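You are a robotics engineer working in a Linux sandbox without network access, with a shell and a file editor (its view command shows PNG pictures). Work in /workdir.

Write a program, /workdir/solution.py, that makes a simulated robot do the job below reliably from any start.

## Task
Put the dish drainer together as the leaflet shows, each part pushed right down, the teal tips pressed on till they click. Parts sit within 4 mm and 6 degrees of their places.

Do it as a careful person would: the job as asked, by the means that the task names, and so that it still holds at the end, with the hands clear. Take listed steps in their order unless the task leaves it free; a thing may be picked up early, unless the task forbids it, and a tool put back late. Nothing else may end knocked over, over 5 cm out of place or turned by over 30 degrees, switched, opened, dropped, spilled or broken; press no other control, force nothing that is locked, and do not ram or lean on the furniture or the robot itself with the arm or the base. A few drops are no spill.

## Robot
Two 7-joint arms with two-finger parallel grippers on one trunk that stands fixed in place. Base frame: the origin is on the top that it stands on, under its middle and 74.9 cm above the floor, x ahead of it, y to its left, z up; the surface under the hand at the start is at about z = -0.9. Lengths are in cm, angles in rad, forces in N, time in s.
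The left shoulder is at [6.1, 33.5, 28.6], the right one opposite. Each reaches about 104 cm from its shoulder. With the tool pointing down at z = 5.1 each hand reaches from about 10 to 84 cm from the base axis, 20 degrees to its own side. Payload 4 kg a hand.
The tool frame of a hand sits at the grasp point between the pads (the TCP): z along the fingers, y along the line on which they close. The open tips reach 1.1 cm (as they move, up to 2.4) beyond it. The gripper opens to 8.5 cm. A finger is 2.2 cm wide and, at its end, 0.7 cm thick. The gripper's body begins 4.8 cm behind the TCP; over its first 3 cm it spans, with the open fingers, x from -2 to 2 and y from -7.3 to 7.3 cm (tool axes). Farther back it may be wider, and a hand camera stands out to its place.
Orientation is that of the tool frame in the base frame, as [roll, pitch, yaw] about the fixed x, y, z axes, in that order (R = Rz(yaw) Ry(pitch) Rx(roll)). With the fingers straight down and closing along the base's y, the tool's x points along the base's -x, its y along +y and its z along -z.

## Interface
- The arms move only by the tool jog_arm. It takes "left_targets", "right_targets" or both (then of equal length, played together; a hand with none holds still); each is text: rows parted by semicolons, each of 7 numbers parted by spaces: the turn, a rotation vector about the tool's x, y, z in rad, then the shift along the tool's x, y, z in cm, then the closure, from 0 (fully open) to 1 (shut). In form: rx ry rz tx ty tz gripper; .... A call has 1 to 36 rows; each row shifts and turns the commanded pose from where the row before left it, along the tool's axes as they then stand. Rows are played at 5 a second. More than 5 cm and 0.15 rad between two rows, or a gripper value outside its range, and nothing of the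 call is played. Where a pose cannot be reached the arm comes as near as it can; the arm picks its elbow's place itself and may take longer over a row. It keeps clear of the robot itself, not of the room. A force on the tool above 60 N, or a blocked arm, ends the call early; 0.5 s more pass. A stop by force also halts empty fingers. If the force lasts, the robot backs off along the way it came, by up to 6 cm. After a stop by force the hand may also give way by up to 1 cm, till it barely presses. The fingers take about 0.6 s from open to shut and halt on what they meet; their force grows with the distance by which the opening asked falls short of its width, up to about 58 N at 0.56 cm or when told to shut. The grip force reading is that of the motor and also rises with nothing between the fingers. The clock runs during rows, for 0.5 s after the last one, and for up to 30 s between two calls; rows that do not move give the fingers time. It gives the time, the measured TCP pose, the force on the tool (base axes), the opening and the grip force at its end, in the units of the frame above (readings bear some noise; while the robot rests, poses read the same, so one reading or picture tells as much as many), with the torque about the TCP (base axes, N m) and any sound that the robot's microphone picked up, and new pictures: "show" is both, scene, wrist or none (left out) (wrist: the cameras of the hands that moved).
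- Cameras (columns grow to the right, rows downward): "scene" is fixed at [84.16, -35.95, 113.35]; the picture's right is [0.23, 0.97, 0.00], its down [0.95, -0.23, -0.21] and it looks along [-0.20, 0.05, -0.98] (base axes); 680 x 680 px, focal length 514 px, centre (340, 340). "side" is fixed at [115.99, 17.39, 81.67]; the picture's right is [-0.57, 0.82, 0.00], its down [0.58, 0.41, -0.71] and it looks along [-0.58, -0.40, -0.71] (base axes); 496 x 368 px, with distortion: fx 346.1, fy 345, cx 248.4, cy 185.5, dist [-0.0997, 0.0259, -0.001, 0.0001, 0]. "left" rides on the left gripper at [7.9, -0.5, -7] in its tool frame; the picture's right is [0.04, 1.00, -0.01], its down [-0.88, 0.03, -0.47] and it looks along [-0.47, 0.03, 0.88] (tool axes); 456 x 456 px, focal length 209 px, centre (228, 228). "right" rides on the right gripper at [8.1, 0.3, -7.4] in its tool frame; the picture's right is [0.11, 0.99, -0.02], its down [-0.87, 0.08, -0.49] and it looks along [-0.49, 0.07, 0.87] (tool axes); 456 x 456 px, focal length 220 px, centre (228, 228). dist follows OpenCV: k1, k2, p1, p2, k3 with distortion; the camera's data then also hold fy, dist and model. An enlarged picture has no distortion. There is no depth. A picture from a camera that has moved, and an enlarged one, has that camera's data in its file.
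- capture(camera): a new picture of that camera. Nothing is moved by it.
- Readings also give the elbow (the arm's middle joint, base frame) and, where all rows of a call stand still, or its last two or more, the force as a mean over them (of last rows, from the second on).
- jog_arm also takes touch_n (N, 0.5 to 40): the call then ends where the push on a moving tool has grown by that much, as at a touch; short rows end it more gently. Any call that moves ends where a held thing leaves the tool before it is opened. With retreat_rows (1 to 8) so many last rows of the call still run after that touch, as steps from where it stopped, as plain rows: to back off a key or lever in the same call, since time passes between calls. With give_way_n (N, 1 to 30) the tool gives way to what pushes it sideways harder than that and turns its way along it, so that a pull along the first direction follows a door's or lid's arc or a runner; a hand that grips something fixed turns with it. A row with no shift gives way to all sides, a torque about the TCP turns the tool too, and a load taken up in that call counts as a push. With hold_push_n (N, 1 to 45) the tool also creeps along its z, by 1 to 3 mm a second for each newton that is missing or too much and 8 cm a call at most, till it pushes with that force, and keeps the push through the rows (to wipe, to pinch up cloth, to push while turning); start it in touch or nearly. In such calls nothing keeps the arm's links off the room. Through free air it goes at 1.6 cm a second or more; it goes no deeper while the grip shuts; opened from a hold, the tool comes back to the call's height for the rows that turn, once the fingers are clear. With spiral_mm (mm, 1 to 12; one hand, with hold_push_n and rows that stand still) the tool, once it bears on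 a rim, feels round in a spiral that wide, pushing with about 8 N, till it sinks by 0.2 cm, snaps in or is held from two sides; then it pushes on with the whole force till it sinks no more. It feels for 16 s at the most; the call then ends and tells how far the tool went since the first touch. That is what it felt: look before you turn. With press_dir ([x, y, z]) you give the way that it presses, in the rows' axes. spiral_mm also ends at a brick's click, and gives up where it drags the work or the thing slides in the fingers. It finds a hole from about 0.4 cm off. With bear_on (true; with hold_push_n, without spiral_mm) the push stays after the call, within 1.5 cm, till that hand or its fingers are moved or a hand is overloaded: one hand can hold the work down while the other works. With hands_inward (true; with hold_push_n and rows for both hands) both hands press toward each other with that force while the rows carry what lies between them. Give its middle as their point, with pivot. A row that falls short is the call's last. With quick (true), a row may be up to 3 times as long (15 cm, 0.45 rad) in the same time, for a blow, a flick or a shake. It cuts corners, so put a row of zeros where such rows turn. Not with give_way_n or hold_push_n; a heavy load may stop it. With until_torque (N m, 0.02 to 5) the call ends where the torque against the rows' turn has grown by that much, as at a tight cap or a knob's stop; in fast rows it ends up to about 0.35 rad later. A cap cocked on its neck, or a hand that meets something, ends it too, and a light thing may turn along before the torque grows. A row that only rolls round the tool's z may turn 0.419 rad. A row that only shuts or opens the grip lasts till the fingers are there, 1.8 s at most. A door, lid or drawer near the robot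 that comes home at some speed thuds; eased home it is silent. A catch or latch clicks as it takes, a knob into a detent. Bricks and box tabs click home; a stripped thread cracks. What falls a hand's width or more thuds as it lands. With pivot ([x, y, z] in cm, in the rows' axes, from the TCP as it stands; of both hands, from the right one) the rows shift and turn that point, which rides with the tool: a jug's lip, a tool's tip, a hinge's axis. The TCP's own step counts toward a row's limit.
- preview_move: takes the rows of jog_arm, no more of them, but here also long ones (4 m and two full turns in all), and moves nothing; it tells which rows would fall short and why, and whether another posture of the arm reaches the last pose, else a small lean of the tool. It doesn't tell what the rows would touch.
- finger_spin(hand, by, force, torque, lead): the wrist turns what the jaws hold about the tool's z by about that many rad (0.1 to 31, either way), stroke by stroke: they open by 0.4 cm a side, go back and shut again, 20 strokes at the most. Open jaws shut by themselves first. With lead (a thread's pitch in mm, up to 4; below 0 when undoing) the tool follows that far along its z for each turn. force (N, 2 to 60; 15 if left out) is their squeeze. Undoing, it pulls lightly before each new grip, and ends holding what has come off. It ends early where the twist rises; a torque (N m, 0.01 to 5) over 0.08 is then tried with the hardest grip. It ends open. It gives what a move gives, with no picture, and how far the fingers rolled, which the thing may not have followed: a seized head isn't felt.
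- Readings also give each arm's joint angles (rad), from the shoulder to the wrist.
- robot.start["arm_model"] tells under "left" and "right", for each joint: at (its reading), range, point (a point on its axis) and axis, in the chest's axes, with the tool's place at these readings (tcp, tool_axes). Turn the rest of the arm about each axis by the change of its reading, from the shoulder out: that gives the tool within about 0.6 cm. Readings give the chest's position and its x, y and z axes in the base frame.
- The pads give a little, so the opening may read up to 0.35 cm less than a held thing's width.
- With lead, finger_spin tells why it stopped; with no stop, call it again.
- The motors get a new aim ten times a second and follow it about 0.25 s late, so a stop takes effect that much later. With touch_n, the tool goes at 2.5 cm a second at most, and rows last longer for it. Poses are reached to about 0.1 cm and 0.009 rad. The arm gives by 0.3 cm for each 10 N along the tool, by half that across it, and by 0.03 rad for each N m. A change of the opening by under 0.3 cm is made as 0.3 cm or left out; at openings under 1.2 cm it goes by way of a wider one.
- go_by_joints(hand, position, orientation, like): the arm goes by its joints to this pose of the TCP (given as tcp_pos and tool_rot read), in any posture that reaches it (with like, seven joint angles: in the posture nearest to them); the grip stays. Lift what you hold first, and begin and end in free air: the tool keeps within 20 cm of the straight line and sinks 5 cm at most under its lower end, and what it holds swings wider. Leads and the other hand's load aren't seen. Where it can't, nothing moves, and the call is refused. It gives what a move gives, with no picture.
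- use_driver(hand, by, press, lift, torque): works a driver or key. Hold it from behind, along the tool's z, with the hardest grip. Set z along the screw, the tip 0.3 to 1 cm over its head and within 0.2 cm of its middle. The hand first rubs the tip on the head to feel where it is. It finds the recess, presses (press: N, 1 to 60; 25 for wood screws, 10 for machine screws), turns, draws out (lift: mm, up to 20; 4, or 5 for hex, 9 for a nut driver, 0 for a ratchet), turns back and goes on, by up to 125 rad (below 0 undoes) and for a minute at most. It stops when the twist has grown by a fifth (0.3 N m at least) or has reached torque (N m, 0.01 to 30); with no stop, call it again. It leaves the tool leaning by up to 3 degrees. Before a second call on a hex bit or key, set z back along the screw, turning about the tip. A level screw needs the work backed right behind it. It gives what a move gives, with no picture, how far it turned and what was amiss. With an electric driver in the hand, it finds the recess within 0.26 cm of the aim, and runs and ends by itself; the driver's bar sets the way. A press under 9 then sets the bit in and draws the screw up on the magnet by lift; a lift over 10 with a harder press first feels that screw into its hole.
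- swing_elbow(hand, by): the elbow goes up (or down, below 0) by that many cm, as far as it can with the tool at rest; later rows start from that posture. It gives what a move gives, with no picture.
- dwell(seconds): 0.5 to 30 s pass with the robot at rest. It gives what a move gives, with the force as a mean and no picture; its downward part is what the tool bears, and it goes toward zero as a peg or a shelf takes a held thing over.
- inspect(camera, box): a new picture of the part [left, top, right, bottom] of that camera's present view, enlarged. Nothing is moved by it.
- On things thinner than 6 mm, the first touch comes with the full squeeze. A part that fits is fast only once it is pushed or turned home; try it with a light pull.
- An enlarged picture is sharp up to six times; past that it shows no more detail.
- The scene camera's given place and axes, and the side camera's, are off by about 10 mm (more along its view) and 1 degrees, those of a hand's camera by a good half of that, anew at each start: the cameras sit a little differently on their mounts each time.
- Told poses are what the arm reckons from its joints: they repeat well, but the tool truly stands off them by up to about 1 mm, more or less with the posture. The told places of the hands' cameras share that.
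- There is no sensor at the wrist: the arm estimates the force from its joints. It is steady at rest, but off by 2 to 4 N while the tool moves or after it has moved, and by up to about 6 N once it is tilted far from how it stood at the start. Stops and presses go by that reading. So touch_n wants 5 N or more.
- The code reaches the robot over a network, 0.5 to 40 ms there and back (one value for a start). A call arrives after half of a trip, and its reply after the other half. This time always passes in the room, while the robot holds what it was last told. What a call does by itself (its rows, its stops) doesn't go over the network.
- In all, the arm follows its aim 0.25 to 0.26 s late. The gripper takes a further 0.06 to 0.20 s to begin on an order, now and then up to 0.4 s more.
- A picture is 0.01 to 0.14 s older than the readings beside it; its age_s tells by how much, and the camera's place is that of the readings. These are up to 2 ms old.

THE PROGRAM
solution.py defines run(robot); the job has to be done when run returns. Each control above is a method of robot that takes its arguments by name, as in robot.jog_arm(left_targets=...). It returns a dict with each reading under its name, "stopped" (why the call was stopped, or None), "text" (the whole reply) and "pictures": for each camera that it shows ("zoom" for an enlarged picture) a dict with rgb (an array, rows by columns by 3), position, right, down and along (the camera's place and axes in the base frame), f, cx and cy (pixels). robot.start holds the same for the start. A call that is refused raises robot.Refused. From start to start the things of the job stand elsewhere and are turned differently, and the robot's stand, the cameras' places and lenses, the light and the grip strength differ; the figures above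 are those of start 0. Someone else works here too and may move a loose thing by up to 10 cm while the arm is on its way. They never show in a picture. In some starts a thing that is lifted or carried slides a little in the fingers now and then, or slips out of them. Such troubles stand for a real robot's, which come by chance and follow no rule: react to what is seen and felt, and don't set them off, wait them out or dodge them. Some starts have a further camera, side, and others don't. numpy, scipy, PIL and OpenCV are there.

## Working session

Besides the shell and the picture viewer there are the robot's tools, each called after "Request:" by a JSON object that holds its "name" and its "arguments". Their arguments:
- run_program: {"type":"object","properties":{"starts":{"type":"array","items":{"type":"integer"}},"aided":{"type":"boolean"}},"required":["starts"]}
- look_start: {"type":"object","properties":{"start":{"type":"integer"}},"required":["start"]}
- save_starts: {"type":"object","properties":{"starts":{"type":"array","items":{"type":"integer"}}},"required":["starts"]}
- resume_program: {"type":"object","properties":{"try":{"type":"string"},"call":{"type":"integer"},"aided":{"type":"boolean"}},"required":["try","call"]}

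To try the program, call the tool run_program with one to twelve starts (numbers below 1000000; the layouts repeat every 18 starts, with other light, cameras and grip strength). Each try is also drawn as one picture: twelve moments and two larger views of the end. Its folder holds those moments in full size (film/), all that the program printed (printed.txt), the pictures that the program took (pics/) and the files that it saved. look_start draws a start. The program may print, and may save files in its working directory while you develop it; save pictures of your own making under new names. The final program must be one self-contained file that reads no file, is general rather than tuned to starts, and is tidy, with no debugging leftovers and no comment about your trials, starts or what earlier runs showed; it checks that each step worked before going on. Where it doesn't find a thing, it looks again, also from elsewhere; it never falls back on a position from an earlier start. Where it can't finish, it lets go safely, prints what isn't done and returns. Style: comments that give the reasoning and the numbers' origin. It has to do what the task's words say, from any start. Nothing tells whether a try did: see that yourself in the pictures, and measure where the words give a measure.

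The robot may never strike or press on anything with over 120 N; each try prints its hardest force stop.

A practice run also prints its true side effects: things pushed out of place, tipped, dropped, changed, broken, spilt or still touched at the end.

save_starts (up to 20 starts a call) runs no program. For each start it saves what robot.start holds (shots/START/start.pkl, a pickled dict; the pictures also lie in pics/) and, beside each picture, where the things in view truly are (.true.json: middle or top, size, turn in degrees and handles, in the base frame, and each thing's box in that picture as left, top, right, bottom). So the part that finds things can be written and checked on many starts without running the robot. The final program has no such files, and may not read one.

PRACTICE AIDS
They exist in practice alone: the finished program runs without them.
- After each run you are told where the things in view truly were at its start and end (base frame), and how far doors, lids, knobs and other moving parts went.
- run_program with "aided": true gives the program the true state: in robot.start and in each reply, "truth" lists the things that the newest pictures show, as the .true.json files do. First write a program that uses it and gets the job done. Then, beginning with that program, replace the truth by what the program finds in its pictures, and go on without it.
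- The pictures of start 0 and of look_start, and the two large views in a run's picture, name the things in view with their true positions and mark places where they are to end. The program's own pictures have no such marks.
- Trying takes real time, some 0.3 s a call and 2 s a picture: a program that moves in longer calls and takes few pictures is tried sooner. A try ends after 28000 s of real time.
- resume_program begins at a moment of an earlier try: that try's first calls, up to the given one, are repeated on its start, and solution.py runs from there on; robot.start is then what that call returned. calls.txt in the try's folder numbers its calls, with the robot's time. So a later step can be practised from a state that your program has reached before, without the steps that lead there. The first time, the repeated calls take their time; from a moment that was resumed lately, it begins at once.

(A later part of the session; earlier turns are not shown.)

```bash
cd /workdir && cat src/d_scene.py src/e_search.py
```

```text
# --------------------------------------------------------------------------
# What is believed about the table, and how pictures correct it.
# --------------------------------------------------------------------------

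FROM_GUESS = [0.6, 0.5, 0.4, 0.3, 0.2, 0.1]     # edge search ranges, round by round
FROM_NEAR = [0.3, 0.2, 0.12, 0.08]


def leeway(across, up, tilt, yaw, pivot=None):
    """How far a pose may be off: six deviations, in the axes of a pivot given relative to the thing."""
    return np.array([across, across, up, tilt, tilt, yaw]), np.eye(4) if pivot is None else pivot


def evidence(share, count):
    """How much a fit speaks for a pose: edges found count for it, edges missed against it."""
    return count * (share - 0.5)


class Scene:
    def __init__(self):
        self.things = []
        self.scale = 1.0
        self.mounts = {camera: np.eye(4) for camera in ("left", "right")}
        self.brackets = {}  # each hand camera's told pose in its tool frame

    def all(self, *kinds):
        return [thing for thing in self.things if thing.kind in kinds]

    @property
    def base(self):
        return self.all("base")[0]

    @property
    def table(self):
        return self.base.frame[2, 3]

    def loose(self, *kinds):
        return [part for part in self.all(*kinds or KIT) if not part.place and not part.hand]

    def middle(self, kind):
        """A part's middle, as a pose in its own frame."""
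        return pose((0, 0, HEIGHT[kind] * self.scale / 2))

    def floor(self, points):
        """The height of the table, or of a tray's or the base's floor, under each point."""
        heights = np.full(len(points), self.table)
        for flat in self.all(*FLAT_KINDS):
            half = self.shape(flat).half[0]
            heights[(abs(apply(inverse(flat.frame), points)[:, :2]) < half[:2]).all(1)] += 2 * half[2]
        return heights

    def above_floor(self, thing):
        balls = self.balls([thing], 0.4)
        return (balls[:, 2] - balls[:, 3] - self.floor(balls[:, :3])).min()

    def leaflet_top(self, points):
        """How high the leaflet may stand at each point.

        It is propped up between the robot and the base, 42 cm wide, and leans back by 30 degrees
        to a height of 26 cm. The bounds leave it 8 cm of play to either side.
        """
        back, aside = (self.base.frame[:2, 3] - points[:, :2]).T
        return self.table + np.minimum(np.minimum(1.75 * (back - 9), 26), 6 * (34 - abs(aside)))

    def put(self, thing, frame, staying=()):
        """Give a thing a new pose; the base takes its fitted parts along."""
        for part in self.things:
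            if part.place and thing in self.all("base") and part not in staying:
                part.frame = frame @ inverse(thing.frame) @ part.frame
        thing.frame = frame

    def balls(self, things, step):
        return np.concatenate([np.zeros((0, 4))] + [self.shape(thing).skin(step) for thing in things])

    def overlap(self, thing):
        """The share of a thing that would lie within other things."""
        others = Shape.joined([self.shape(t) for t in self.things if t is not thing and not t.hand])
        balls = self.balls([thing], 1.0)
        return np.mean(others.distance(balls[:, :3]) < 0.3 * balls[:, 3])

    def hand(self, side, opening):
        return hand_shape(opening, self.brackets[side] @ self.mounts[side])

    @staticmethod
    def frame_in(thing, view):
        return view.tools[thing.hand] @ thing.frame if thing.hand else thing.frame

    def shape(self, thing, frame=None):
        scale = 1.0 if thing.kind == "pads" else self.scale
        return SHAPES[thing.kind].at(thing.frame if frame is None else frame, scale)

    def edges(self, thing, view):
        shapes = [self.shape(t, self.frame_in(t, view)) for t in [thing] + [t for t in self.things if t is not thing]]
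        step = max(5 * view.pixel_at(shapes[0].centre), 0.15)
        return Edges(shapes[0], shapes[1:] + [view.robot] * (thing.kind != "pads"), view.eye, step, view)

    def fit(self, free, views, reaches, sway=0.0, mount=None, scale=False, hunt=()):
        """Move things until their edges lie on those in the views (robust least squares).

        free maps each thing to its leeway, or to None if it only serves as a reference.
        reaches are the distances, round by round, out to which edges are sought.
        sway lets each camera station but the first shift by about that much: the arms'
        own reckoning is off by a millimetre. mount is (camera, deviations), to calibrate it.
        The things in hunt are first tried all over their leeway.
        Returns for each thing the share of its edges that were found, and their number.
        """
        deviations = {thing: spec[0] for thing, spec in free.items() if spec}
        if sway:
            deviations.update({view.station: np.repeat([sway, sway / 100], 3) for view in views
                               if mount or view.station != views[0].station})
        if mount:
            deviations["mount"] = mount[1]
        if scale:
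            deviations["scale"] = np.full(6, 0.03)
        column = {key: slice(6 * i, 6 * i + 6) for i, key in enumerate(deviations)}
        prior = np.concatenate([[], *deviations.values()]) ** -2.0
        total = np.zeros(len(prior))
        # A camera's corrections count from its told pose, a thing's from where it was believed to be.
        so_far = {view.station: view.shift for view in views} | ({"mount": self.mounts[mount[0]]} if mount else {})
        for key in so_far.keys() & column.keys():
            total[column[key]] = np.r_[so_far[key][:3, 3], turn_of(so_far[key])]

        def advance(key, step):
            total[column[key]] += step
            move = pose(*step.reshape(2, 3))
            if key == "scale":
                self.scale *= 1 + step[0]
            elif key == "mount":
                self.mounts[mount[0]] = self.mounts[mount[0]] @ move
            elif key in free:
                self.put(key, key.frame @ about(free[key][1], move), free)
            for view in views:
                if view.station == key:
                    view.shift = view.shift @ move

        for thing in hunt:
            advance(thing, self.best_step(thing, free[thing], views))
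        for reach in reaches:
            matrix, vector = np.diag(prior), -prior * total
            for view, (thing, spec) in itertools.product(views, free.items()):
                edges = self.edges(thing, view)
                if len(edges) < 6:
                    continue
                miss, clear = edges.measure(reach)
                # Neighbouring points err alike, so a picture counts as 40 points at most.
                weight = (clear / (1 + (miss / (0.3 * reach + 0.5 * view.pixel_at(edges.place))) ** 2)
                          / (0.01 + 0.1 * reach) ** 2 / max(1, len(edges) / 40))
                slope = np.zeros((len(edges), len(prior)))
                frame = self.frame_in(thing, view)
                if spec:
                    slope[:, column[thing]] = edges.slope(frame @ spec[1])
                if view.station in column:
                    slope[:, column[view.station]] = -edges.slope(view.frame)
                if mount and view.camera == mount[0]:
                    slope[:, column["mount"]] = -edges.slope(view.frame)
                if scale and spec:
                    slope[:, column["scale"].start] = ((edges.place - frame[:3, 3]) * edges.out).sum(1)
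                matrix += slope.T @ (slope * weight[:, None])
                vector += slope.T @ (miss * weight)
            steps = np.linalg.solve(matrix, vector)
            for key, part in column.items():
                advance(key, steps[part])
        return {thing: self.match(thing, views) for thing in free}

    def best_step(self, thing, spec, views, reach=2.0, cell=0.04):
        """The shift and turn within a leeway that puts most of a thing's edges on clear ones.

        Glints and shadows add false edges, on which a plain fit can catch. So many steps are
        drawn at random, and the best of them are scattered afresh ever more narrowly.
        """
        grid = np.arange(-reach, reach, cell)
        slopes, clears = [np.zeros((1, 6))], [np.zeros((1, len(grid)))]
        for view in views:
            edges = self.edges(thing, view)
            if len(edges):
                offsets, contrast = edges.scan(reach + 0.1)
                contrast = np.maximum(contrast[:, np.searchsorted(offsets, grid - (offsets[1] - offsets[0]) / 2)], 0)
                slopes.append(edges.slope(self.frame_in(thing, view) @ spec[1]))
                clears.append(contrast ** 2 / (contrast ** 2 + edges.faint ** 2))
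        every = 1 + sum(map(len, slopes)) // 400
        slope, clear = np.concatenate(slopes)[::every], np.concatenate(clears)[::every]
        random, steps = np.random.default_rng(0), np.zeros((50, 6))
        for scatter, blur in ((1, 0.15), (0.35, 0.1), (0.15, 0.06)):
            steps = np.r_[steps, steps.repeat(40, 0) + random.normal(0, scatter, (2000, 6)) * spec[0]]
            table = ndimage.gaussian_filter1d(ndimage.maximum_filter1d(clear, 3), blur / cell)
            cells = np.clip(np.round((steps @ slope.T + reach) / cell).astype(int), 0, len(grid) - 1)
            score = table[np.arange(len(slope)), cells].mean(1) - 0.005 * ((steps / spec[0]) ** 2).sum(1)
            steps = steps[np.argsort(-score)[:50]]
        return steps[0]

    def locate(self, thing, spec, views):
        """Hunt for one thing and fit it. Returns the share of its edges found, and their number."""
        return self.fit({thing: spec}, views, FROM_NEAR, hunt=[thing])[thing]

    def match(self, thing, views):
        """The share of a thing's edges that the views show within a millimetre, and their number."""
        found = [np.zeros(0)]
        for view in views:
            edges = self.edges(thing, view)
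            if len(edges):
                miss, clear = edges.measure(0.2)
                found.append((clear > 0.4) & (abs(miss) < max(0.1, 0.8 * view.pixel_at(edges.place))))
        found = np.concatenate(found)
        return found.sum() / max(len(found), 1), len(found)


# --------------------------------------------------------------------------
# Finding things from scratch. The views are laid onto level planes, and each
# thing's outline is tried there at every place and yaw. The edge fit above then
# refines the best guesses and tells the true ones from the false.
# --------------------------------------------------------------------------

CELL, DIRECTIONS = 0.2, 16      # the planes' grid (half a wire's radius), and edge directions told apart


class Planes:
    """Level slices through what some views show round a middle, out to a half size."""

    def __init__(self, views, middle, half):
        self.views, self.cache = views, {}
        self.corner = np.asarray(middle[:2], float) - half
        self.size = tuple(int(v) for v in np.broadcast_to(2 * np.asarray(half) / CELL, 2))

    def slice(self, feature, height):
        """An array [y, x]: the mean log blue, or how far from dark or teal the least such view is.

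        A point inside a dark part looks dark from everywhere, so the last two carve out the parts.
        """
        layers = []
        for view in self.views:
            lens = np.array([[view.f, 0, view.middle[0] - 0.5], [0, view.f, view.middle[1] - 0.5], [0, 0, 1]])
            plane = np.array([[CELL, 0, self.corner[0]], [0, CELL, self.corner[1]], [0, 0, height], [0, 0, 1]])
            red, green, blue = np.moveaxis(view.log_rgb, 2, 0)
            image = red - green if feature == "teal" else red if feature == "dark" else blue
            layers.append(cv2.warpPerspective(image, lens @ inverse(view.frame)[:3] @ plane, self.size,
                                              flags=cv2.INTER_LINEAR | cv2.WARP_INVERSE_MAP, borderValue=np.nan))
        if feature != "blue":
            return np.fmax.reduce(layers)
        count = np.isfinite(layers).sum(0)
        return np.where(count > 0, np.nansum(layers, 0) / np.maximum(count, 1), np.nan).astype(np.float32)

    def edge_maps(self, feature, height):
        """For each direction, how clearly the slice rises that way near each second cell (0 to 1)."""
        key = feature, round(height, 1)
        if key not in self.cache:
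            layer = self.slice(*key)
            rise = np.nan_to_num([cv2.Sobel(layer, -1, 1, 0), cv2.Sobel(layer, -1, 0, 1)]) / 4
            size = np.hypot(*rise) + 1e-6
            clear = size ** 2 / (size ** 2 + (0.06 if feature == "blue" else 0.15) ** 2)
            maps = []
            for angle in np.arange(DIRECTIONS, dtype=np.float32) * 2 * np.pi / DIRECTIONS:
                agree = np.maximum((rise[0] * np.cos(angle) + rise[1] * np.sin(angle)) / size - 0.7, 0) / 0.3
                maps.append(cv2.dilate(clear * agree, np.ones((3, 3)))[::2, ::2])
            # Print and grain rise every way; taking off the mean leaves them no credit.
            self.cache[key] = np.array(maps) - np.mean(maps, 0)
        return self.cache[key]

    def guesses(self, feature, points, ways, yaws, count):
        """The best (score, pose) for an outline given as points and the ways in which the slice rises."""
        pad = int(length(points[:, :2]).max() / (2 * CELL)) + 2
        maps = {z: np.pad(self.edge_maps(feature, z), ((0, 0), (pad, pad), (pad, pad))) for z in set(points[:, 2])}
        rows, columns = np.array(maps[points[0, 2]].shape[1:]) - 2 * pad
        scores = np.zeros((len(yaws), rows, columns), np.float32)
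        for score, yaw in zip(scores, yaws):
            cells = np.round(apply(turned(z=yaw), points)[:, :2] / (2 * CELL)).astype(int) + pad
            bins = np.round((np.arctan2(ways[:, 1], ways[:, 0]) + yaw) * DIRECTIONS / (2 * np.pi)).astype(int)
            for (x, y), z, direction in zip(cells, points[:, 2], bins % DIRECTIONS):
                score += maps[z][direction, y:y + rows, x:x + columns]
        best = scores.max(0) / len(points)
        peaks = np.argwhere(best == ndimage.maximum_filter(best, 5))
        peaks = peaks[np.argsort(-best[tuple(peaks.T)])[:count]]
        return [(best[y, x], pose((*self.corner + np.array([x, y]) * 2 * CELL, 0), (0, 0, yaws[scores[:, y, x].argmax()])))
                for y, x in peaks]

    def flat_guesses(self, kind, scale, table, yaws=np.arange(0, 2 * np.pi, 0.03), count=1):
        """Guesses for the base or a tray, by the rims and holes that show from above."""
        edges = Edges(SHAPES[kind].at(pose((0, 0, table)), scale), [], 500 * UP, 1.3)
        points = np.c_[edges.place[:, :2], edges.place[:, 2].round(1)]
        found = self.guesses("blue", points, edges.out * edges.sign[:, None], yaws, count)
        return [(score, raised(frame, table)) for score, frame in found]

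    def standing_guesses(self, kind, scale, floor):
        """Guesses for a part that stands upright on a floor, by its cross-sections at a few heights."""
        solid_holder = Shape.of([box((-2.8, -4.5, 0), (2.8, 4.5, HEIGHT["holder"]), TEAL)])
        shape = (solid_holder if kind == "holder" else SHAPES[kind]).at(pose((0, 0, floor)), scale)
        height = HEIGHT[kind] * scale
        levels = floor + (np.array([height / 2]) if kind == "tip" else np.arange(height - 0.4, 2.5, -2.0))
        _, place, tangent, off_face, _ = shape.outline(500 * UP, 0.5)
        ways = unit(np.cross(tangent, UP))
        ways *= np.sign((ways * off_face).sum(1))[:, None]
        points = np.concatenate([np.c_[place[:, :2], np.full(len(place), z)] for z in levels])
        ways = np.tile(ways, (len(levels), 1))
        on_rim = (shape.distance(points - 0.12 * ways) < 0) & (shape.distance(points + 0.3 * ways) > 0.2)
        yaws = [0.0] if kind in ROUND_KINDS else np.arange(0, np.pi, 0.07)
        found = self.guesses("teal" if kind in TEAL_KINDS else "dark", points[on_rim], ways[on_rim], yaws, 40)
        return [raised(frame, floor) for score, frame in found if score > 0.15]

    def strays(self, kind, scene):
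        """A grid [x, y, z], 2 cells fine: 1 in unknown things of a part's colour, -1 in known things."""
        heights = scene.table + np.arange(-1, 36) * 2 * CELL
        teal = np.clip((-0.12 - np.nan_to_num([self.slice("teal", z) for z in heights])) / 0.25, 0, 1)
        if kind in TEAL_KINDS:
            grid = teal
        else:   # Black is what is darker than its surroundings, and not much wider than the part.
            disc = cv2.getStructuringElement(cv2.MORPH_ELLIPSE, (41, 41) if kind == "divider" else (13, 13))
            dark = np.array([self.slice("dark", z) for z in heights])
            dark = np.array([cv2.morphologyEx(layer, cv2.MORPH_BLACKHAT, disc)
                             for layer in np.nan_to_num(dark, nan=np.nanmedian(dark))])
            grid = dark ** 2 / (dark ** 2 + 0.4 ** 2) * (1 - teal)
        grid = ndimage.maximum_filter(grid, (1, 3, 3))[:, ::2, ::2].T.copy()
        origin = np.append(self.corner, heights[0])
        cells = origin + np.moveaxis(np.indices(grid.shape), 0, -1) * 2 * CELL
        for thing in scene.things:
            near = (length(cells - thing.frame[:3, 3]) < (19 if thing.kind in FLAT_KINDS else 12)) & (not thing.hand)
            near &= cells[..., 2] < scene.shape(thing).corners()[:, 2].max() + 1
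            gap = np.concatenate([scene.shape(thing).distance(part) for part in np.array_split(cells[near], 20)])
            halo = -0.1 if thing.kind in FLAT_KINDS else 0.5     # the views carve a known part out too large
            grid[near] = np.minimum(grid[near], np.select([gap < -0.1, gap < halo], [-1, 0], 1))
        grid[..., 0] = -1
        return origin, grid

    def fallen_guesses(self, kind, scene, count):
        """Guesses for a part in any pose, by how well it fills what no known thing accounts for.

        Many poses are thrown at such cells, half of them level, and the best climb uphill at random.
        """
        origin, grid = self.strays(kind, scene)
        seeds = origin + np.argwhere(grid > 0.5) * 2 * CELL
        if not len(seeds):
            return []
        random, throws = np.random.default_rng(0), 200_000
        from_middle = inverse(scene.middle(kind))
        core = random.permutation(SHAPES[kind].at(from_middle, scene.scale).skin(0.8))[:40, :3]

        def placed(turns, middles):
            return core @ turns.as_matrix().transpose(0, 2, 1) + middles[:, None]

        def fill(turns, middles):
            cells = (placed(turns, middles) - origin) / (2 * CELL)
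            # Views from above leave heights vague; of equal poses the lowest is the likeliest.
            return ndimage.map_coordinates(grid, cells.T, order=1, cval=-1).mean(0) - 0.015 * (middles[:, 2] - scene.table)

        angles = Rotation.from_quat(random.normal(size=(throws, 4))).as_euler("xyz")
        angles[::2, :2] = np.round(angles[::2, :2] / (np.pi / 2)) * np.pi / 2
        turns = Rotation.from_euler("xyz", angles)
        middles = random.choice(seeds, throws) - turns.apply(random.choice(core, throws))
        best = np.argsort(-fill(turns, middles))[:3000:5]
        turns, middles = turns[best], middles[best]
        scores = fill(turns, middles)
        for stride in np.geomspace(1, 0.1, 150):
            new_turns = Rotation.from_rotvec(random.normal(0, 0.2 * stride, middles.shape)) * turns
            new_middles = middles + random.normal(0, 0.6 * stride, middles.shape)
            new_scores = fill(new_turns, new_middles)
            better = (new_scores > scores)[:, None]
            turns = Rotation.from_quat(np.where(better, new_turns.as_quat(), turns.as_quat()))
            middles, scores = np.where(better, new_middles, middles), np.maximum(scores, new_scores)
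        points, chosen = placed(turns, middles), []
        for i in np.argsort(-scores):
            if len(chosen) < count and scores[i] > 0.25 and all(
                    length(points[i][:, None] - points[k]).min(1).max() > (2.5 if kind == "holder" else 1.3) for k in chosen):
                chosen.append(i)
        D("   guesses", kind, scores[chosen].round(2))
        return [pose(middles[i], turns[i].as_matrix()) @ from_middle for i in chosen]
```

```bash
cd /workdir && cat src/f_robot.py
```

```text
# --------------------------------------------------------------------------
# The robot: arms, paths and cameras.
# --------------------------------------------------------------------------

WIDE = 8.5              # the gripper's full opening
WRIST_TO_TCP = 30.95    # from the arm model
ARM_REACH = 71.0        # shoulder to wrist; upper arm and forearm add up to 73.5
JOINT_STIFFNESS = np.array([860.0] * 4 + [370.0] * 3)   # N m / rad, from how the tool gives under a push
AXIAL_GIVE = 0.03       # cm / N along the tool, as stated for the robot
TOUCH = 9.0             # N; the force reading is off by up to 4 N either way in motion
ROW_SHIFT, ROW_TURN, ROWS_A_CALL = 4.5, 0.14, 36    # a little under jog_arm's limits


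class Trouble(Exception):
    """A step did not go as planned."""


def pointing_down(place, yaw, lean=0.0, roll=0.0):
    """A tool pose with the camera toward yaw; lean swings the finger tips to the camera's side."""
    return pose(place, (0, 0, yaw)) @ turned(x=np.pi) @ turned(y=lean) @ turned(x=roll)


class Arm:
    def __init__(self, rig, side, model, chest):
        self.rig, self.side = rig, side
        self.zero, self.limits = np.array(model["at"]), np.array(model["range"])
        self.points = apply(chest, model["point"])
        self.axes = unit(np.array(model["axis"]) @ chest[:3, :3].T)
        self.zero_tool = chest @ pose(model["tcp"], Rotation.from_matrix(np.array(model["tool_axes"]).T).as_matrix())
        self.shoulder = np.append(self.points[0, :2], self.points[1, 2])
        self.asked_opening, self.push = min(self.opening, WIDE), 0.0
        # Rows add to the commanded pose, which is not told. It is kept here as the running
        # mean of the readings, each of which scatters round it by some 0.4 mm.
        self.aim, self.readings_in_aim = self.tool, 1

    def reading(self, name):
        return self.rig.state[f"{self.side}_{name}"]

    @property
    def tool(self):
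        return pose(self.reading("tcp_pos"), Rotation.from_euler("xyz", self.reading("tool_rot")).as_matrix())

    @property
    def joints(self):
        return np.array(self.reading("joint angles"))

    @property
    def opening(self):
        return self.reading("gripper_width")

    # ---- Kinematics

    def chain(self, joints):
        """The tool's pose and each joint's point and axis at these angles."""
        frame, points, axes = np.eye(4), [], []
        for point, axis, change in zip(self.points, self.axes, joints - self.zero):
            points.append(apply(frame, point))
            axes.append(frame[:3, :3] @ axis)
            turn = cv2.Rodrigues(axis * change)[0]
            frame = frame @ pose(point - turn @ point, turn)
        return frame @ self.zero_tool, np.array(points), np.array(axes)

    def slope(self, joints):
        """The tool's pose, and how it shifts (m) and turns for each radian of each joint."""
        tool, points, axes = self.chain(joints)
        return tool, np.r_[np.cross(axes, tool[:3, 3] - points).T / 100, axes.T]

    def bearing(self, place):
        return np.arctan2(*(np.asarray(place)[1::-1] - self.shoulder[1::-1]))

    def twist(self, tool):
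        """The camera's yaw off straight outward; the last joint is about mid-range at 0."""
        return wrap(yaw_of(tool) - self.bearing(tool[:3, 3]))

    def stretch(self, tool):
        return length(apply(tool, [0, 0, -WRIST_TO_TCP]) - self.shoulder)

    def reaches(self, tool):
        return 28 < self.stretch(tool) < ARM_REACH and abs(self.twist(tool)) < 2.6

    def within_reach(self, tool):
        """The pose, shifted level toward or away from the shoulder if the arm needs that."""
        wrist = apply(tool, [0, 0, -WRIST_TO_TCP]) - self.shoulder
        radius = length(wrist[:2])
        wanted = np.clip(radius, 24, np.sqrt((ARM_REACH - 0.1) ** 2 - wrist[2] ** 2))
        return pose(wrist * [1, 1, 0] * (wanted / radius - 1)) @ tool

    def upright_posture(self, tool):
        """Rough joint angles for a pose, with the elbow straight up."""
        sense = np.sign(self.axes[0, 2])
        return np.array([sense * self.bearing(tool[:3, 3]), 0.5, 0, 1.4, 0, 1.2, sense * self.twist(tool)])

    def postures(self, path, joints=None):
        """The joint angles along a path; like the controller, by the least joint motion."""
        joints, out = self.joints if joints is None else joints, []
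        for goal in path:
            for _ in range(3):
                tool, slope = self.slope(joints)
                miss = np.r_[(goal[:3, 3] - tool[:3, 3]) / 100, turn_of(goal @ inverse(tool))]
                joints = joints + slope.T @ np.linalg.solve(slope @ slope.T + 1e-5 * np.eye(6), miss)
            out.append(joints)
        return np.array(out)

    def skeleton(self, joints):
        """Points along the arm, from the shoulder to the finger tips and out to the camera."""
        tool, points, _ = self.chain(joints)
        corners = [points[1], points[3], points[5], tool[:3, 3], apply(tool, [7, 0, -10])]
        return np.concatenate([np.linspace(a, b, 7) for a, b in zip(corners, corners[1:])])

    def path(self, goals, start=None, pace=ROW_SHIFT):
        """Poses one row apart through the goals. Yaw turns the way round that the last joint allows."""
        poses, here = [], self.aim if start is None else start
        for goal in goals:
            spin = (self.twist(goal) + self.bearing(goal[:3, 3])) - (self.twist(here) + self.bearing(here[:3, 3]))
            if abs(wrap(spin)) < 0.2:
                spin = wrap(spin)
            rest = turn_of(inverse(here) @ turned(z=-spin) @ goal)
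            shift = goal[:3, 3] - here[:3, 3]
            count = int(np.ceil(max(length(shift) / pace, (abs(spin) + length(rest)) / ROW_TURN, 1e-6)))
            poses += [pose(here[:3, 3] + share * shift, (turned(z=share * spin) @ here @ turned(*share * rest))[:3, :3])
                      for share in np.arange(1, count + 1) / count]
            here = goal
        return poses

    # ---- Motion

    def play(self, poses, **options):
        """Command the poses, one a row. Returns why that was stopped, or None."""
        steps = [inverse(a) @ b for a, b in zip([self.aim] + poses, poses)]
        rows = [" ".join(f"{v:.5f}" for v in (*turn_of(step), *step[:3, 3], 1 - self.asked_opening / WIDE))
                for step in steps]
        self.aim = poses[-1]
        for first in range(0, len(rows), ROWS_A_CALL):
            targets = {f"{self.side}_targets": "; ".join(rows[first:first + ROWS_A_CALL])}
            stopped = self.rig.call("jog_arm", **targets, **options)["stopped"]
            if stopped:
                self.aim, self.readings_in_aim = self.tool, 0
                return stopped
        return None

    def move(self, *goals, opening=None, pace=ROW_SHIFT, rest=0):
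        """Go through free air by the goals, then rest for some rows."""
        if opening is not None:
            self.asked_opening = float(np.clip(opening, 0, WIDE))
        poses = self.path(goals or [self.aim], pace=pace)
        stopped = self.play(poses + poses[-1:] * rest)
        miss = inverse(self.aim) @ self.tool
        self.readings_in_aim = 1 if length(miss[:3, 3]) > 0.25 else min(self.readings_in_aim + 1, 6)
        self.aim = self.aim @ pose(miss[:3, 3] / self.readings_in_aim, turn_of(miss) / self.readings_in_aim)
        if stopped or length(miss[:3, 3]) > 1.5:
            raise Trouble(f"the {self.side} arm did not get there: {stopped or 'out of reach'}")

    def settle(self, goal):
        """After a stop the commanded pose is unknown: read it off, then go to the goal from there."""
        for _ in range(0 if self.readings_in_aim else 2):
            self.move(goal)

    def lower(self, goal, way=UP, pace=0.5):
        """Come down a line to a goal or to a touch. Returns by how much the tool stays short.

        Friction in the joints can pass for a touch, so only a second stop at the same spot counts.
        """
        short = np.inf
        while self.play(self.path([goal], pace=pace), touch_n=TOUCH):
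            before, short = short, (self.tool - goal)[:3, 3] @ way
            self.aim = pose(short * way) @ goal     # a stop leaves the commanded pose on its line
            if short > before - 0.15 or short < 0.1:
                return min(short, before)
        return (self.tool - goal)[:3, 3] @ way

    def bear(self, force):
        """Push straight down with a force for about a second; 0 eases off.

        The joints give like springs, so a plain push would also shove the work sideways by a
        third of the force. The aim is shifted and turned by just what they will give.
        """
        tool, slope = self.slope(self.joints)
        shift, turn = (slope @ (slope[2] / JOINT_STIFFNESS)).reshape(2, 3)
        shift = (100 * shift + AXIAL_GIVE * tool[2, 2] * tool[:3, 2]) * [1, 1, 0]
        # The push closes about half of its gap in each row, and the rows keep step with it.
        changes = (self.push - force) * np.array([0.4, 0.7, 0.9, 1, 1])
        poses = [pose(self.aim[:3, 3] + by * shift, (turned(*by * turn) @ self.aim)[:3, :3]) for by in changes]
        stopped = self.play(poses, hold_push_n=max(force, 1), press_dir=(-self.aim[2, :3]).tolist())
        self.push = 0 if stopped else force
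        self.aim, self.readings_in_aim = raised(self.aim, self.tool[2, 3] - self.aim[2, 3]), 0

    def travel(self, goal, height, **settings):
        """Go up to a height if below it, across, and down to the goal."""
        lifted = [self.within_reach(raised(end, height - end[2, 3])) for end in (self.aim, goal) if end[2, 3] < height]
        self.move(*lifted, goal, rest=1, **settings)

    def grip(self, opening):
        self.asked_opening = float(np.clip(opening, 0, WIDE))
        self.play([self.aim] * 2)

    def unwind(self, tool):
        """Go to a pose by the joints, ending with the elbow up and the wrist untwisted."""
        reply = self.rig.call("go_by_joints", hand=self.side, position=tool[:3, 3].tolist(),
                              orientation=Rotation.from_matrix(tool[:3, :3]).as_euler("xyz").tolist(),
                              like=self.upright_posture(tool).tolist())
        self.aim, self.readings_in_aim = self.tool, 1
        if reply["stopped"]:
            raise Trouble(f"the {self.side} arm stopped: {reply['stopped']}")

    # ---- Looking

    def looking_at(self, target, eye, yaw):
        """The tool pose that puts the camera at eye and has the target clear of the fingers."""
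        bracket = self.rig.scene.brackets[self.side]
        way = apply(turned(z=-yaw), unit(np.asarray(target) - eye))
        # The camera itself looks 0.5 rad toward the fingers; the free part of its picture is
        # centred 0.2 rad short of that. Sideways its wide angle covers half of the slant.
        lean = np.clip(np.arctan2(way[0], -way[2]) + 0.3, -0.55, 0.75)
        tool = pointing_down((0, 0, 0), yaw, lean, 0.5 * np.arcsin(way[1]))
        return pose(eye - apply(tool, bracket[:3, 3])) @ tool


class Rig:
    """The robot with its latest readings."""

    def __init__(self, robot, scene):
        self.robot, self.scene, self.state = robot, scene, dict(robot.start)
        chest = pose(self.state["chest position"])
        self.arms = {side: Arm(self, side, robot.start["arm_model"][side], chest) for side in ("left", "right")}
        self.lenses = {side: View(robot.start["pictures"][side], side, scene.mounts, None, None) for side in self.arms}
        self.clicks = 0     # how many the microphone has picked up
        for side, arm in self.arms.items():
            scene.brackets[side] = inverse(arm.tool) @ self.lenses[side].told

    def other(self, arm):
        return self.arms["left" if arm.side == "right" else "right"]

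    def frame_of(self, thing):
        return self.arms[thing.hand].tool @ thing.frame if thing.hand else thing.frame

    def call(self, name, **arguments):
        try:
            reply = getattr(self.robot, name)(**arguments)
        except self.robot.Refused as refusal:
            raise Trouble(f"{name} was refused: {refusal}") from refusal
        self.state.update(reply)
        self.clicks += any(sound in str(reply.get("heard")) for sound in ("snap", "click"))
        return reply

    def shape(self):
        """Both arms as they stand, a millimetre stouter, to tell what they hide."""
        shapes = []
        for side, arm in self.arms.items():
            _, points, _ = arm.chain(arm.joints)
            shapes += [self.scene.hand(side, arm.opening).at(arm.tool),
                       Shape.of([rod(points[a], points[b], 6, ROUGH) for a, b in ((1, 3), (3, 5))])]
        whole = Shape.joined(shapes)
        whole.half = whole.half + 0.1
        return whole

    def lens(self, camera):
        """The camera's whole field as it now stands."""
        self.lenses[camera].told = self.arms[camera].tool @ self.scene.brackets[camera]
        return self.lenses[camera]

    def sees(self, camera, point):
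        """Whether a point is well within a camera's field, with no part of the robot close before it."""
        lens = self.lens(camera)
        ring = point + 6 * np.array([[0, 0, 0], [1, 0, 0], [-1, 0, 0], [0, 1, 0], [0, -1, 0], [0, 0, 2]])
        own_hand = self.scene.hand(camera, self.arms[camera].opening).at(self.arms[camera].tool)
        return bool(lens.holds(lens.project(ring), 10).all() and (own_hand.cast(lens.eye, unit(ring - lens.eye))[0] < 0).all())

    def look(self, camera, points=None, margin=1.0, finest=None):
        """Enlarged views that hold the points (or the whole field).

        With finest, the part is split into tiles till a pixel spans no more than that many cm.
        """
        lens = self.lens(camera)
        size = np.array(lens.rgb.shape[1::-1], float)
        low, high, depth = np.zeros(2), size, 50.0
        if points is not None:
            depths = apply(inverse(lens.frame), points)[:, 2]
            if depths.min() < 1:
                return []
            pixels, depth = lens.project(points), np.median(depths)
            low = np.maximum(pixels.min(0) - margin * lens.f / depth, 0)
            high = np.minimum(pixels.max(0) + margin * lens.f / depth, size)
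            if (high - low).min() < 4:
                return []
        side = min((high - low).max(), size.min())
        if finest:
            side /= np.ceil(side * depth / lens.f / size.min() / finest)
        counts = np.ceil((high - low) / side - 0.01).astype(int)
        side = np.clip(side * 1.04, size.max() / 6, size.min())     # sharp up to six times
        views, tools, robot = [], {name: arm.tool for name, arm in self.arms.items()}, self.shape()
        for tile in np.ndindex(*counts):
            corner = np.clip(low + (high - low) * (np.array(tile) + 0.5) / counts - side / 2, 0, size - side)
            reply = self.call("inspect", camera=camera, box=[int(v) for v in (*corner, *corner + side)])
            views.append(View(reply["pictures"]["zoom"], camera, self.scene.mounts, tools, robot))
        for view in views:
            view.station = camera, self.state["t"]
        return views
```

```bash
cd /workdir && cat src/g_survey.py
```

```text
# --------------------------------------------------------------------------
# Surveying the table with the hand cameras.
# --------------------------------------------------------------------------

OVER_LEAFLET = 32.0     # a TCP height that clears the standing leaflet (26 cm) and all else
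OVER_KIT = 13.0         # the height above the table that clears all parts, loose or fitted

MOUNT_ERROR = np.repeat([0.8, 0.012], 3)    # the hand cameras' stated error
FOUND, SURE = 0.5, 0.72     # the shares of its edges that a thing has to show: at least, and to leave no doubt

# Camera stations round a target: cm outward, cm to the left, twist of the hand, height.
# Calibration needs both twists to tell the mount from the base's place, and several heights for the scale.
CALIBRATION_STATIONS = [(-8, 0, 0.0, 50), (2, 0, -1.3, 36), (16, 0, 0.0, 40), (2, 0, 1.3, 36), (6, 0, 0.0, 25)]
SEARCH_STATIONS = [(0, 24, 0.8, 41), (20, 0, 0.0, 41), (0, -24, -0.8, 41), (-14, 0, 0.0, 43), (0, 0, 0.0, 41)]


def settling(thing, across=0.5, up=0.003, tilt=1e-4, yaw=0.1):
    """The leeway of a thing that stays on its support. Only the divider can rock, in its stand."""
    if thing.kind == "divider" and tilt_of(thing.frame) < 0.2:
        return np.array([across, across, up, 0.1 * across, tilt, yaw]), pose(UP)
    return leeway(across, up, tilt, yaw, pose((0, 0, HEIGHT.get(thing.kind, 0) / 2), thing.frame[:3, :3].T))


def showing(thing):
    """Wood on a table of any colour shows fewer of its edges than the parts do."""
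    return 0.6 if thing.kind in TRAYS else 1.0


class Survey:
    def __init__(self, rig):
        self.rig, self.scene = rig, rig.scene
        self.fresh = False  # whether nothing has been taken since the last search

    # ---- Getting about

    @staticmethod
    def home(arm):
        """Out to the arm's own side, clear of the work and of the other arm."""
        side = np.sign(arm.shoulder[1])
        return pointing_down(arm.shoulder + [28, side * 26, 11], side * 0.75)

    def park(self, arm):
        if length(arm.aim[:3, 3] - self.home(arm)[:3, 3]) > 2:
            arm.travel(self.home(arm), OVER_LEAFLET + 6)     # with room for a held part
        if abs(wrap(arm.joints[[2, 4]])).max() > 0.4:
            arm.unwind(self.home(arm))

    def views_from(self, arm, stations, points, finest):
        """Look at some points from stations round them."""
        self.park(self.rig.other(arm))
        target, views = (points.min(0) + points.max(0)) / 2, []
        for outward, left, twist, height in stations:
            eye = np.append(target[:2], height) + apply(turned(z=arm.bearing(target)), [outward, left, 0])
            for _ in range(3):
                tool = arm.within_reach(arm.looking_at(target, eye, arm.bearing(eye) + twist))
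                eye = apply(tool, self.scene.brackets[arm.side][:3, 3])
            over_target = max(length(end[:2, 3] - target[:2]) for end in (arm.aim, tool)) < 12
            arm.travel(tool, 0 if over_target else OVER_LEAFLET, opening=WIDE)
            views = self.rig.look(arm.side, points, 2.0, finest) + views    # the last, central station leads
        return views

    # ---- The base, the cameras and the trays

    def begin(self):
        """Find the base, calibrate both cameras on it, then find the trays and what stands on them."""
        rig, scene = self.rig, self.scene
        for arm in rig.arms.values():
            arm.move(arm.within_reach(raised(arm.aim, 42 - arm.aim[2, 3])), opening=WIDE)
        lookouts = {side: [] for side in rig.arms}
        for ahead, aside in ((45, 22), (52, 35), (35, 16)):
            for side, arm in rig.arms.items():
                arm.unwind(pointing_down((ahead, aside * np.sign(arm.shoulder[1]), 44), 0, 0.3))
            latest = {side: rig.look(side, finest=0.13) for side in rig.arms}
            for side in rig.arms:
                lookouts[side] += latest[side]
            if self.find_base(latest):
                break
        else:
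            raise Trouble("the drainer's base was not found")
        self.calibrate()
        for kind in TRAYS:
            self.find_tray(kind, lookouts.values())
        for tray in scene.all("peg tray") + scene.all("hoop tray"):
            self.search(tray.frame[:3, 3], [kind for kind in KIT if ("hoop" in kind) == ("hoop" in tray.kind)])
        if any(map(self.missing, KIT)):
            self.recount(scene.base.frame[:3, 3])

    def find_base(self, lookouts):
        """Seek the base in each camera's views by itself, as the cameras do not yet agree."""
        guesses = []
        for views in lookouts.values():
            planes = Planes(views, (52, 0), np.array([36, 56]))
            guesses += [(*planes.flat_guesses("base", scale, -0.5)[0], scale, views)
                        for scale in np.arange(0.88, 1.12, 0.03)]
        for score, frame, self.scene.scale, views in sorted(guesses, key=lambda guess: -guess[0])[:3]:
            base = Thing("base", frame)
            share, _ = self.scene.fit({base: leeway(1, 0.3, 0.02, 0.05)}, views, FROM_GUESS, scale=True)[base]
            D("base guess", round(score, 2), round(share, 2), self.scene.scale, frame[:3, 3], yaw_of(frame))
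            if share > FOUND:
                base.frame = pose(base.frame[:3, 3], (0, 0, yaw_of(base.frame)))
                self.scene.things.append(base)
                return True
        return False

    def calibrate(self):
        """Find how each camera truly sits, and the kit's scale, from views of the level base."""
        rig, scene, base = self.rig, self.scene, self.scene.base
        for arm in rig.arms.values():
            views = self.views_from(arm, CALIBRATION_STATIONS, scene.balls([base], 5)[:, :3], 0.06)
            stations = [list(group) for _, group in itertools.groupby(views, lambda view: view.station)]
            views = [view for station in stations if self.lock_on(station) for view in station]
            free, mount = {base: leeway(2, 2, 1e-4, 0.05)}, (arm.side, MOUNT_ERROR)
            scene.fit(free, views, FROM_NEAR[2:], 0.03, mount, scale=True)
            D("CAL0", scene.scale * 30, base.frame[:3, 3], scene.mounts[arm.side][:3, 3], turn_of(scene.mounts[arm.side]))
            # The finger tips in the picture tie the camera to the place that matters most.
            pads = Thing("pads", np.eye(4))
            pads.hand = arm.side
            views += rig.look(arm.side, SHAPES["pads"].at(arm.tool).skin(2)[:, :3])
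            result = scene.fit(free | {pads: None}, views, FROM_NEAR, 0.03, mount, scale=True)
            D("CAL1", scene.scale * 30, base.frame[:3, 3], scene.mounts[arm.side][:3, 3], turn_of(scene.mounts[arm.side]), np.array(list(result.values()))[:, 0], len(views))
            if result[base][0] < 0.7:
                raise Trouble(f"the {arm.side} camera could not be calibrated")
            self.park(arm)

    def lock_on(self, views):
        """Turn and shift a camera station until the base that it sees falls on the known one."""
        scene, base = self.scene, self.scene.base
        yaws = yaw_of(base.frame) + np.arange(-0.06, 0.07, 0.02)
        planes = Planes(views, base.frame[:3, 3], 24)
        _, seen = max((planes.flat_guesses("base", scene.scale, scene.table + step, yaws)[0] for step in (-1.5, 0, 1.5)),
                      key=lambda guess: guess[0])
        seen = Thing("base", seen)
        scene.things.remove(base)
        share, _ = scene.fit({seen: leeway(1, 1, 0.02, 0.05)}, views, FROM_GUESS)[seen]
        scene.things.append(base)
        for view in views:
            view.shift = inverse(view.frame) @ base.frame @ inverse(seen.frame) @ view.frame
        D("lock", round(share, 2), views[0].shift[:3, 3])
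        return share > 0.7

    def follow_base(self, views):
        """Fit the base to these views, seeking it round its last place if it has been moved."""
        scene, base, last = self.scene, self.scene.base, self.scene.base.frame
        free = {base: leeway(0.5, 0.02, 1e-4, 0.03)}
        share, _ = scene.fit(free, views, FROM_GUESS, sway=0.1)[base]
        if share > SURE:
            return True
        D("  BASE LOST", share)
        fits = [(share, base.frame)]
        yaws = yaw_of(last) + np.arange(-0.9, 0.9, 0.03)
        planes = Planes([view for view in views if view.camera == views[0].camera], last[:3, 3], 32)
        for _, guess in planes.flat_guesses("base", scene.scale, scene.table, yaws, 3):
            scene.put(base, guess)
            for view in views:
                view.shift = np.eye(4)
            fits.append((scene.fit(free, views, FROM_GUESS, sway=0.1)[base][0], base.frame))
        share, frame = max(fits, key=lambda fit: fit[0])
        D("  base refound", share, (frame - last)[:3, 3], yaw_of(frame) - yaw_of(last))
        scene.put(base, frame if share > FOUND else last)
        return share > FOUND

    def find_tray(self, kind, lookouts):
        """A tray only tells where to look first and what is in the fingers' way."""
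        guesses = [(*guess, views) for views in lookouts for guess in
                   Planes(views, views[0].eye, 52).flat_guesses(kind, self.scene.scale, self.scene.table, count=2)]
        for score, frame, views in sorted(guesses, key=lambda guess: -guess[0]):
            if self.confirm(Thing(kind, frame), views, FOUND):
                return

    # ---- The parts

    def missing(self, kind):
        return KIT[kind] - len(self.scene.all(kind))

    def confirm(self, thing, views, least):
        """Add a guessed thing to the scene if it has room there and shows enough of its edges."""
        if self.scene.overlap(thing) > 0.5:
            return False
        share, count = self.scene.locate(thing, settling(thing), views)
        D("  confirm", thing.kind, round(share, 2), count, thing.frame[:3, 3], "tilt %.2f yaw %.2f overlap %.2f" % (tilt_of(thing.frame), yaw_of(thing.frame), self.scene.overlap(thing)))
        if share < least * showing(thing) or count < 20 or self.scene.overlap(thing) > 0.25:
            return False
        self.scene.things.append(thing)
        return True

    def recount(self, spot):
        """Search round a spot, then ever farther afield, until every part is accounted for."""
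        ring = [spot + apply(turned(z=angle), [26, 0, 0]) for angle in np.arange(6) * np.pi / 3]
        flats = sorted((thing.frame[:3, 3] for thing in self.scene.all(*FLAT_KINDS)), key=lambda at: length(at - spot))
        searched, doubtful = [], []
        for middle in [spot, *flats[:2], *ring, *flats[2:]]:
            if middle[0] > 20 and all(length(middle[:2] - other[:2]) > 9 for other in searched):
                searched.append(middle)
                doubtful += self.search(middle, KIT)
                if not any(map(self.missing, KIT)):
                    return
        for _, part in sorted(doubtful, key=lambda entry: -entry[0]):
            if self.missing(part.kind) and self.scene.overlap(part) < 0.25:
                D("  DOUBTFUL", part.kind, _, part.frame[:3, 3])
                self.scene.things.append(part)

    def search(self, middle, kinds, half=15):
        """Look at a square of the table from five sides, with the nearest free hand."""
        free = [arm for arm in self.rig.arms.values() if all(thing.hand != arm.side for thing in self.scene.things)]
        arm = min(free, key=lambda arm: length(middle - arm.shoulder))
        corners = np.array(list(itertools.product((-half, half), (-half, half), (0, 8))))
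        corners = np.append(middle[:2], self.scene.table) + apply(turned(z=arm.bearing(middle)), corners)
        views = self.views_from(arm, SEARCH_STATIONS, corners, 0.07)
        D("SEARCH", middle[:2].round(3).tolist(), min(v.n for v in views), len(views))
        self.review(views, middle, half)
        self.fresh = True
        return self.find_parts(views, Planes(views, middle, half + 6), kinds)

    def review(self, views, middle, half):
        """Bring the known things round a middle up to date, and forget those that are gone."""
        scene, free = self.scene, {}
        if length(scene.base.frame[:2, 3] - middle[:2]) < half + 10 and self.follow_base(views):
            free[scene.base] = None
        for thing in scene.all(*TRAYS) + scene.loose():
            if length(thing.frame[:2, 3] - middle[:2]) < 1.4 * half:
                before = thing.frame
                share, count = scene.locate(thing, settling(thing), views)
                if share > FOUND * showing(thing) and count >= 40:
                    free[thing] = settling(thing)
                elif count >= 40:
                    D("  gone?", thing.kind, round(share, 2), count, before[:3, 3])
                    scene.things.remove(thing)
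                else:
                    thing.frame = before
        scene.fit(free, views, FROM_NEAR, sway=0.05)
        for kind in TRAYS:
            if not scene.all(kind):
                self.find_tray(kind, [views])

    def find_parts(self, views, planes, kinds):
        """Add the missing parts that clearly show. Returns (share, part) for those that only may."""
        scene, doubtful = self.scene, []
        for kind in filter(self.missing, kinds):
            for frame in planes.standing_guesses(kind, scene.scale, scene.table + TRAY_FLOOR * scene.scale):
                if self.missing(kind):
                    self.confirm(Thing(kind, frame), views, SURE)
        for kind in filter(self.missing, kinds):
            fits = [self.fit_fallen(kind, frame, views) for frame in planes.fallen_guesses(kind, scene, 8)]
            for share, count, part in sorted(fits, key=lambda fit: -evidence(*fit[:2])):
                D("   fallen", kind, round(share, 2), count, (part.frame @ scene.middle(kind))[:3, 3], "up", part.frame[2, :3], "overlap %.2f gap %.2f" % (scene.overlap(part), scene.above_floor(part)))
                if self.missing(kind) and share > FOUND and count > 30 and scene.overlap(part) < 0.25:
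                    if share > SURE:
                        D("  FOUND", kind, round(share, 2), (part.frame @ scene.middle(kind))[:3, 3], "up", part.frame[2, :3])
                        scene.things.append(part)
                    else:
                        doubtful.append((share, part))
        return doubtful

    def fit_fallen(self, kind, guess, views):
        """Fit a part from a rough guess that leaves open which end is which. Returns share, count, part."""
        scene, middle = self.scene, self.scene.middle(kind)
        if kind == "tip":
            turns = [turned(), turned(x=np.pi)] + [turned(z=k * np.pi / 4) @ turned(x=np.pi / 2) for k in range(8)]
            starts = [pose((guess @ middle)[:3, 3]) @ turn @ inverse(middle) for turn in turns]
        else:
            ways = {"holder": 4, "divider": 2, "peg": 2}.get(kind, 1)
            starts = [guess @ about(middle, turned(x=2 * np.pi * k / ways)) for k in range(ways)]
        parts = [Thing(kind, frame) for frame in starts]
        play = 0.2 if kind == "tip" else 0.08
        fits = [(*scene.locate(part, leeway(0.4, 0.4, play, play, middle), views), part) for part in parts]
        share, count, part = max(fits, key=lambda fit: evidence(*fit[:2]))

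        # Most parts come to rest flat on a floor, which gives their tilt and height more exactly.
        up = part.frame[2, :3]
        if kind in ROUND_KINDS:     # spun so that its x axis is level
            part.frame, up = part.frame @ turned(z=-np.arctan2(up[0], up[1])), np.array([0, length(up[:2]), up[2]])
        face = np.sign(up) * (abs(up) == abs(up).max())
        if face @ up > np.cos(2 * play) and abs(scene.above_floor(part)) < 0.5:
            flat = Thing(kind, part.frame @ about(middle, turned(*unit(np.cross(face, up)) * np.arccos(min(face @ up, 1)))))
            flat.frame = raised(flat.frame, -scene.above_floor(flat))
            fit = scene.locate(flat, settling(flat, 0.2), views)
            if fit[0] > share - 0.06:
                return max(fit[0], share), fit[1], flat
        return share, count, part

    def free_spot(self, arm):
        """The plainest patch of table, 20 cm wide, between an arm and the tray on its side."""
        scene, side = self.scene, np.sign(arm.shoulder[1])
        middle = np.array([max(scene.base.frame[0, 3] - 22, 28), scene.base.frame[1, 3] + 40 * side, scene.table])
        self.park(self.rig.other(arm))
        eye = np.append(middle[:2], OVER_LEAFLET + 16)
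        arm.travel(arm.within_reach(arm.looking_at(middle, eye, arm.bearing(middle))), OVER_LEAFLET + 6)
        planes = Planes(self.rig.look(arm.side), middle, 26)
        layers = np.array([planes.slice(feature, scene.table) for feature in ("blue", "teal")])
        bare = np.nanmedian(layers[:, 80:-80, 80:-80], (1, 2), keepdims=True)
        odd = ndimage.uniform_filter(np.nan_to_num(abs(layers - bare), nan=0.1).sum(0), int(20 / CELL))
        taken = scene.balls([thing for thing in scene.things if not thing.hand], 2)[:, :2]

        def cost(spot):
            x, y = ((spot[:2] - planes.corner) / CELL).astype(int)
            return (odd[y, x] + 0.004 * length(spot - middle) + 0.05 * max(0, 10 - length(taken - spot[:2]).min())
                    + 0.015 * max(0, 36 - length(spot[:2] - arm.shoulder[:2]))
                    + 0.03 * max(0, 38 - abs(spot[1] - scene.base.frame[1, 3])))    # toward the leaflet

        spot = min((middle + [x, y, 0] for x in range(-10, 15, 2) for y in range(-8, 15, 2)), key=cost)
        D("  SPOT", arm.side, spot, round(cost(spot), 2))
        return spot
```

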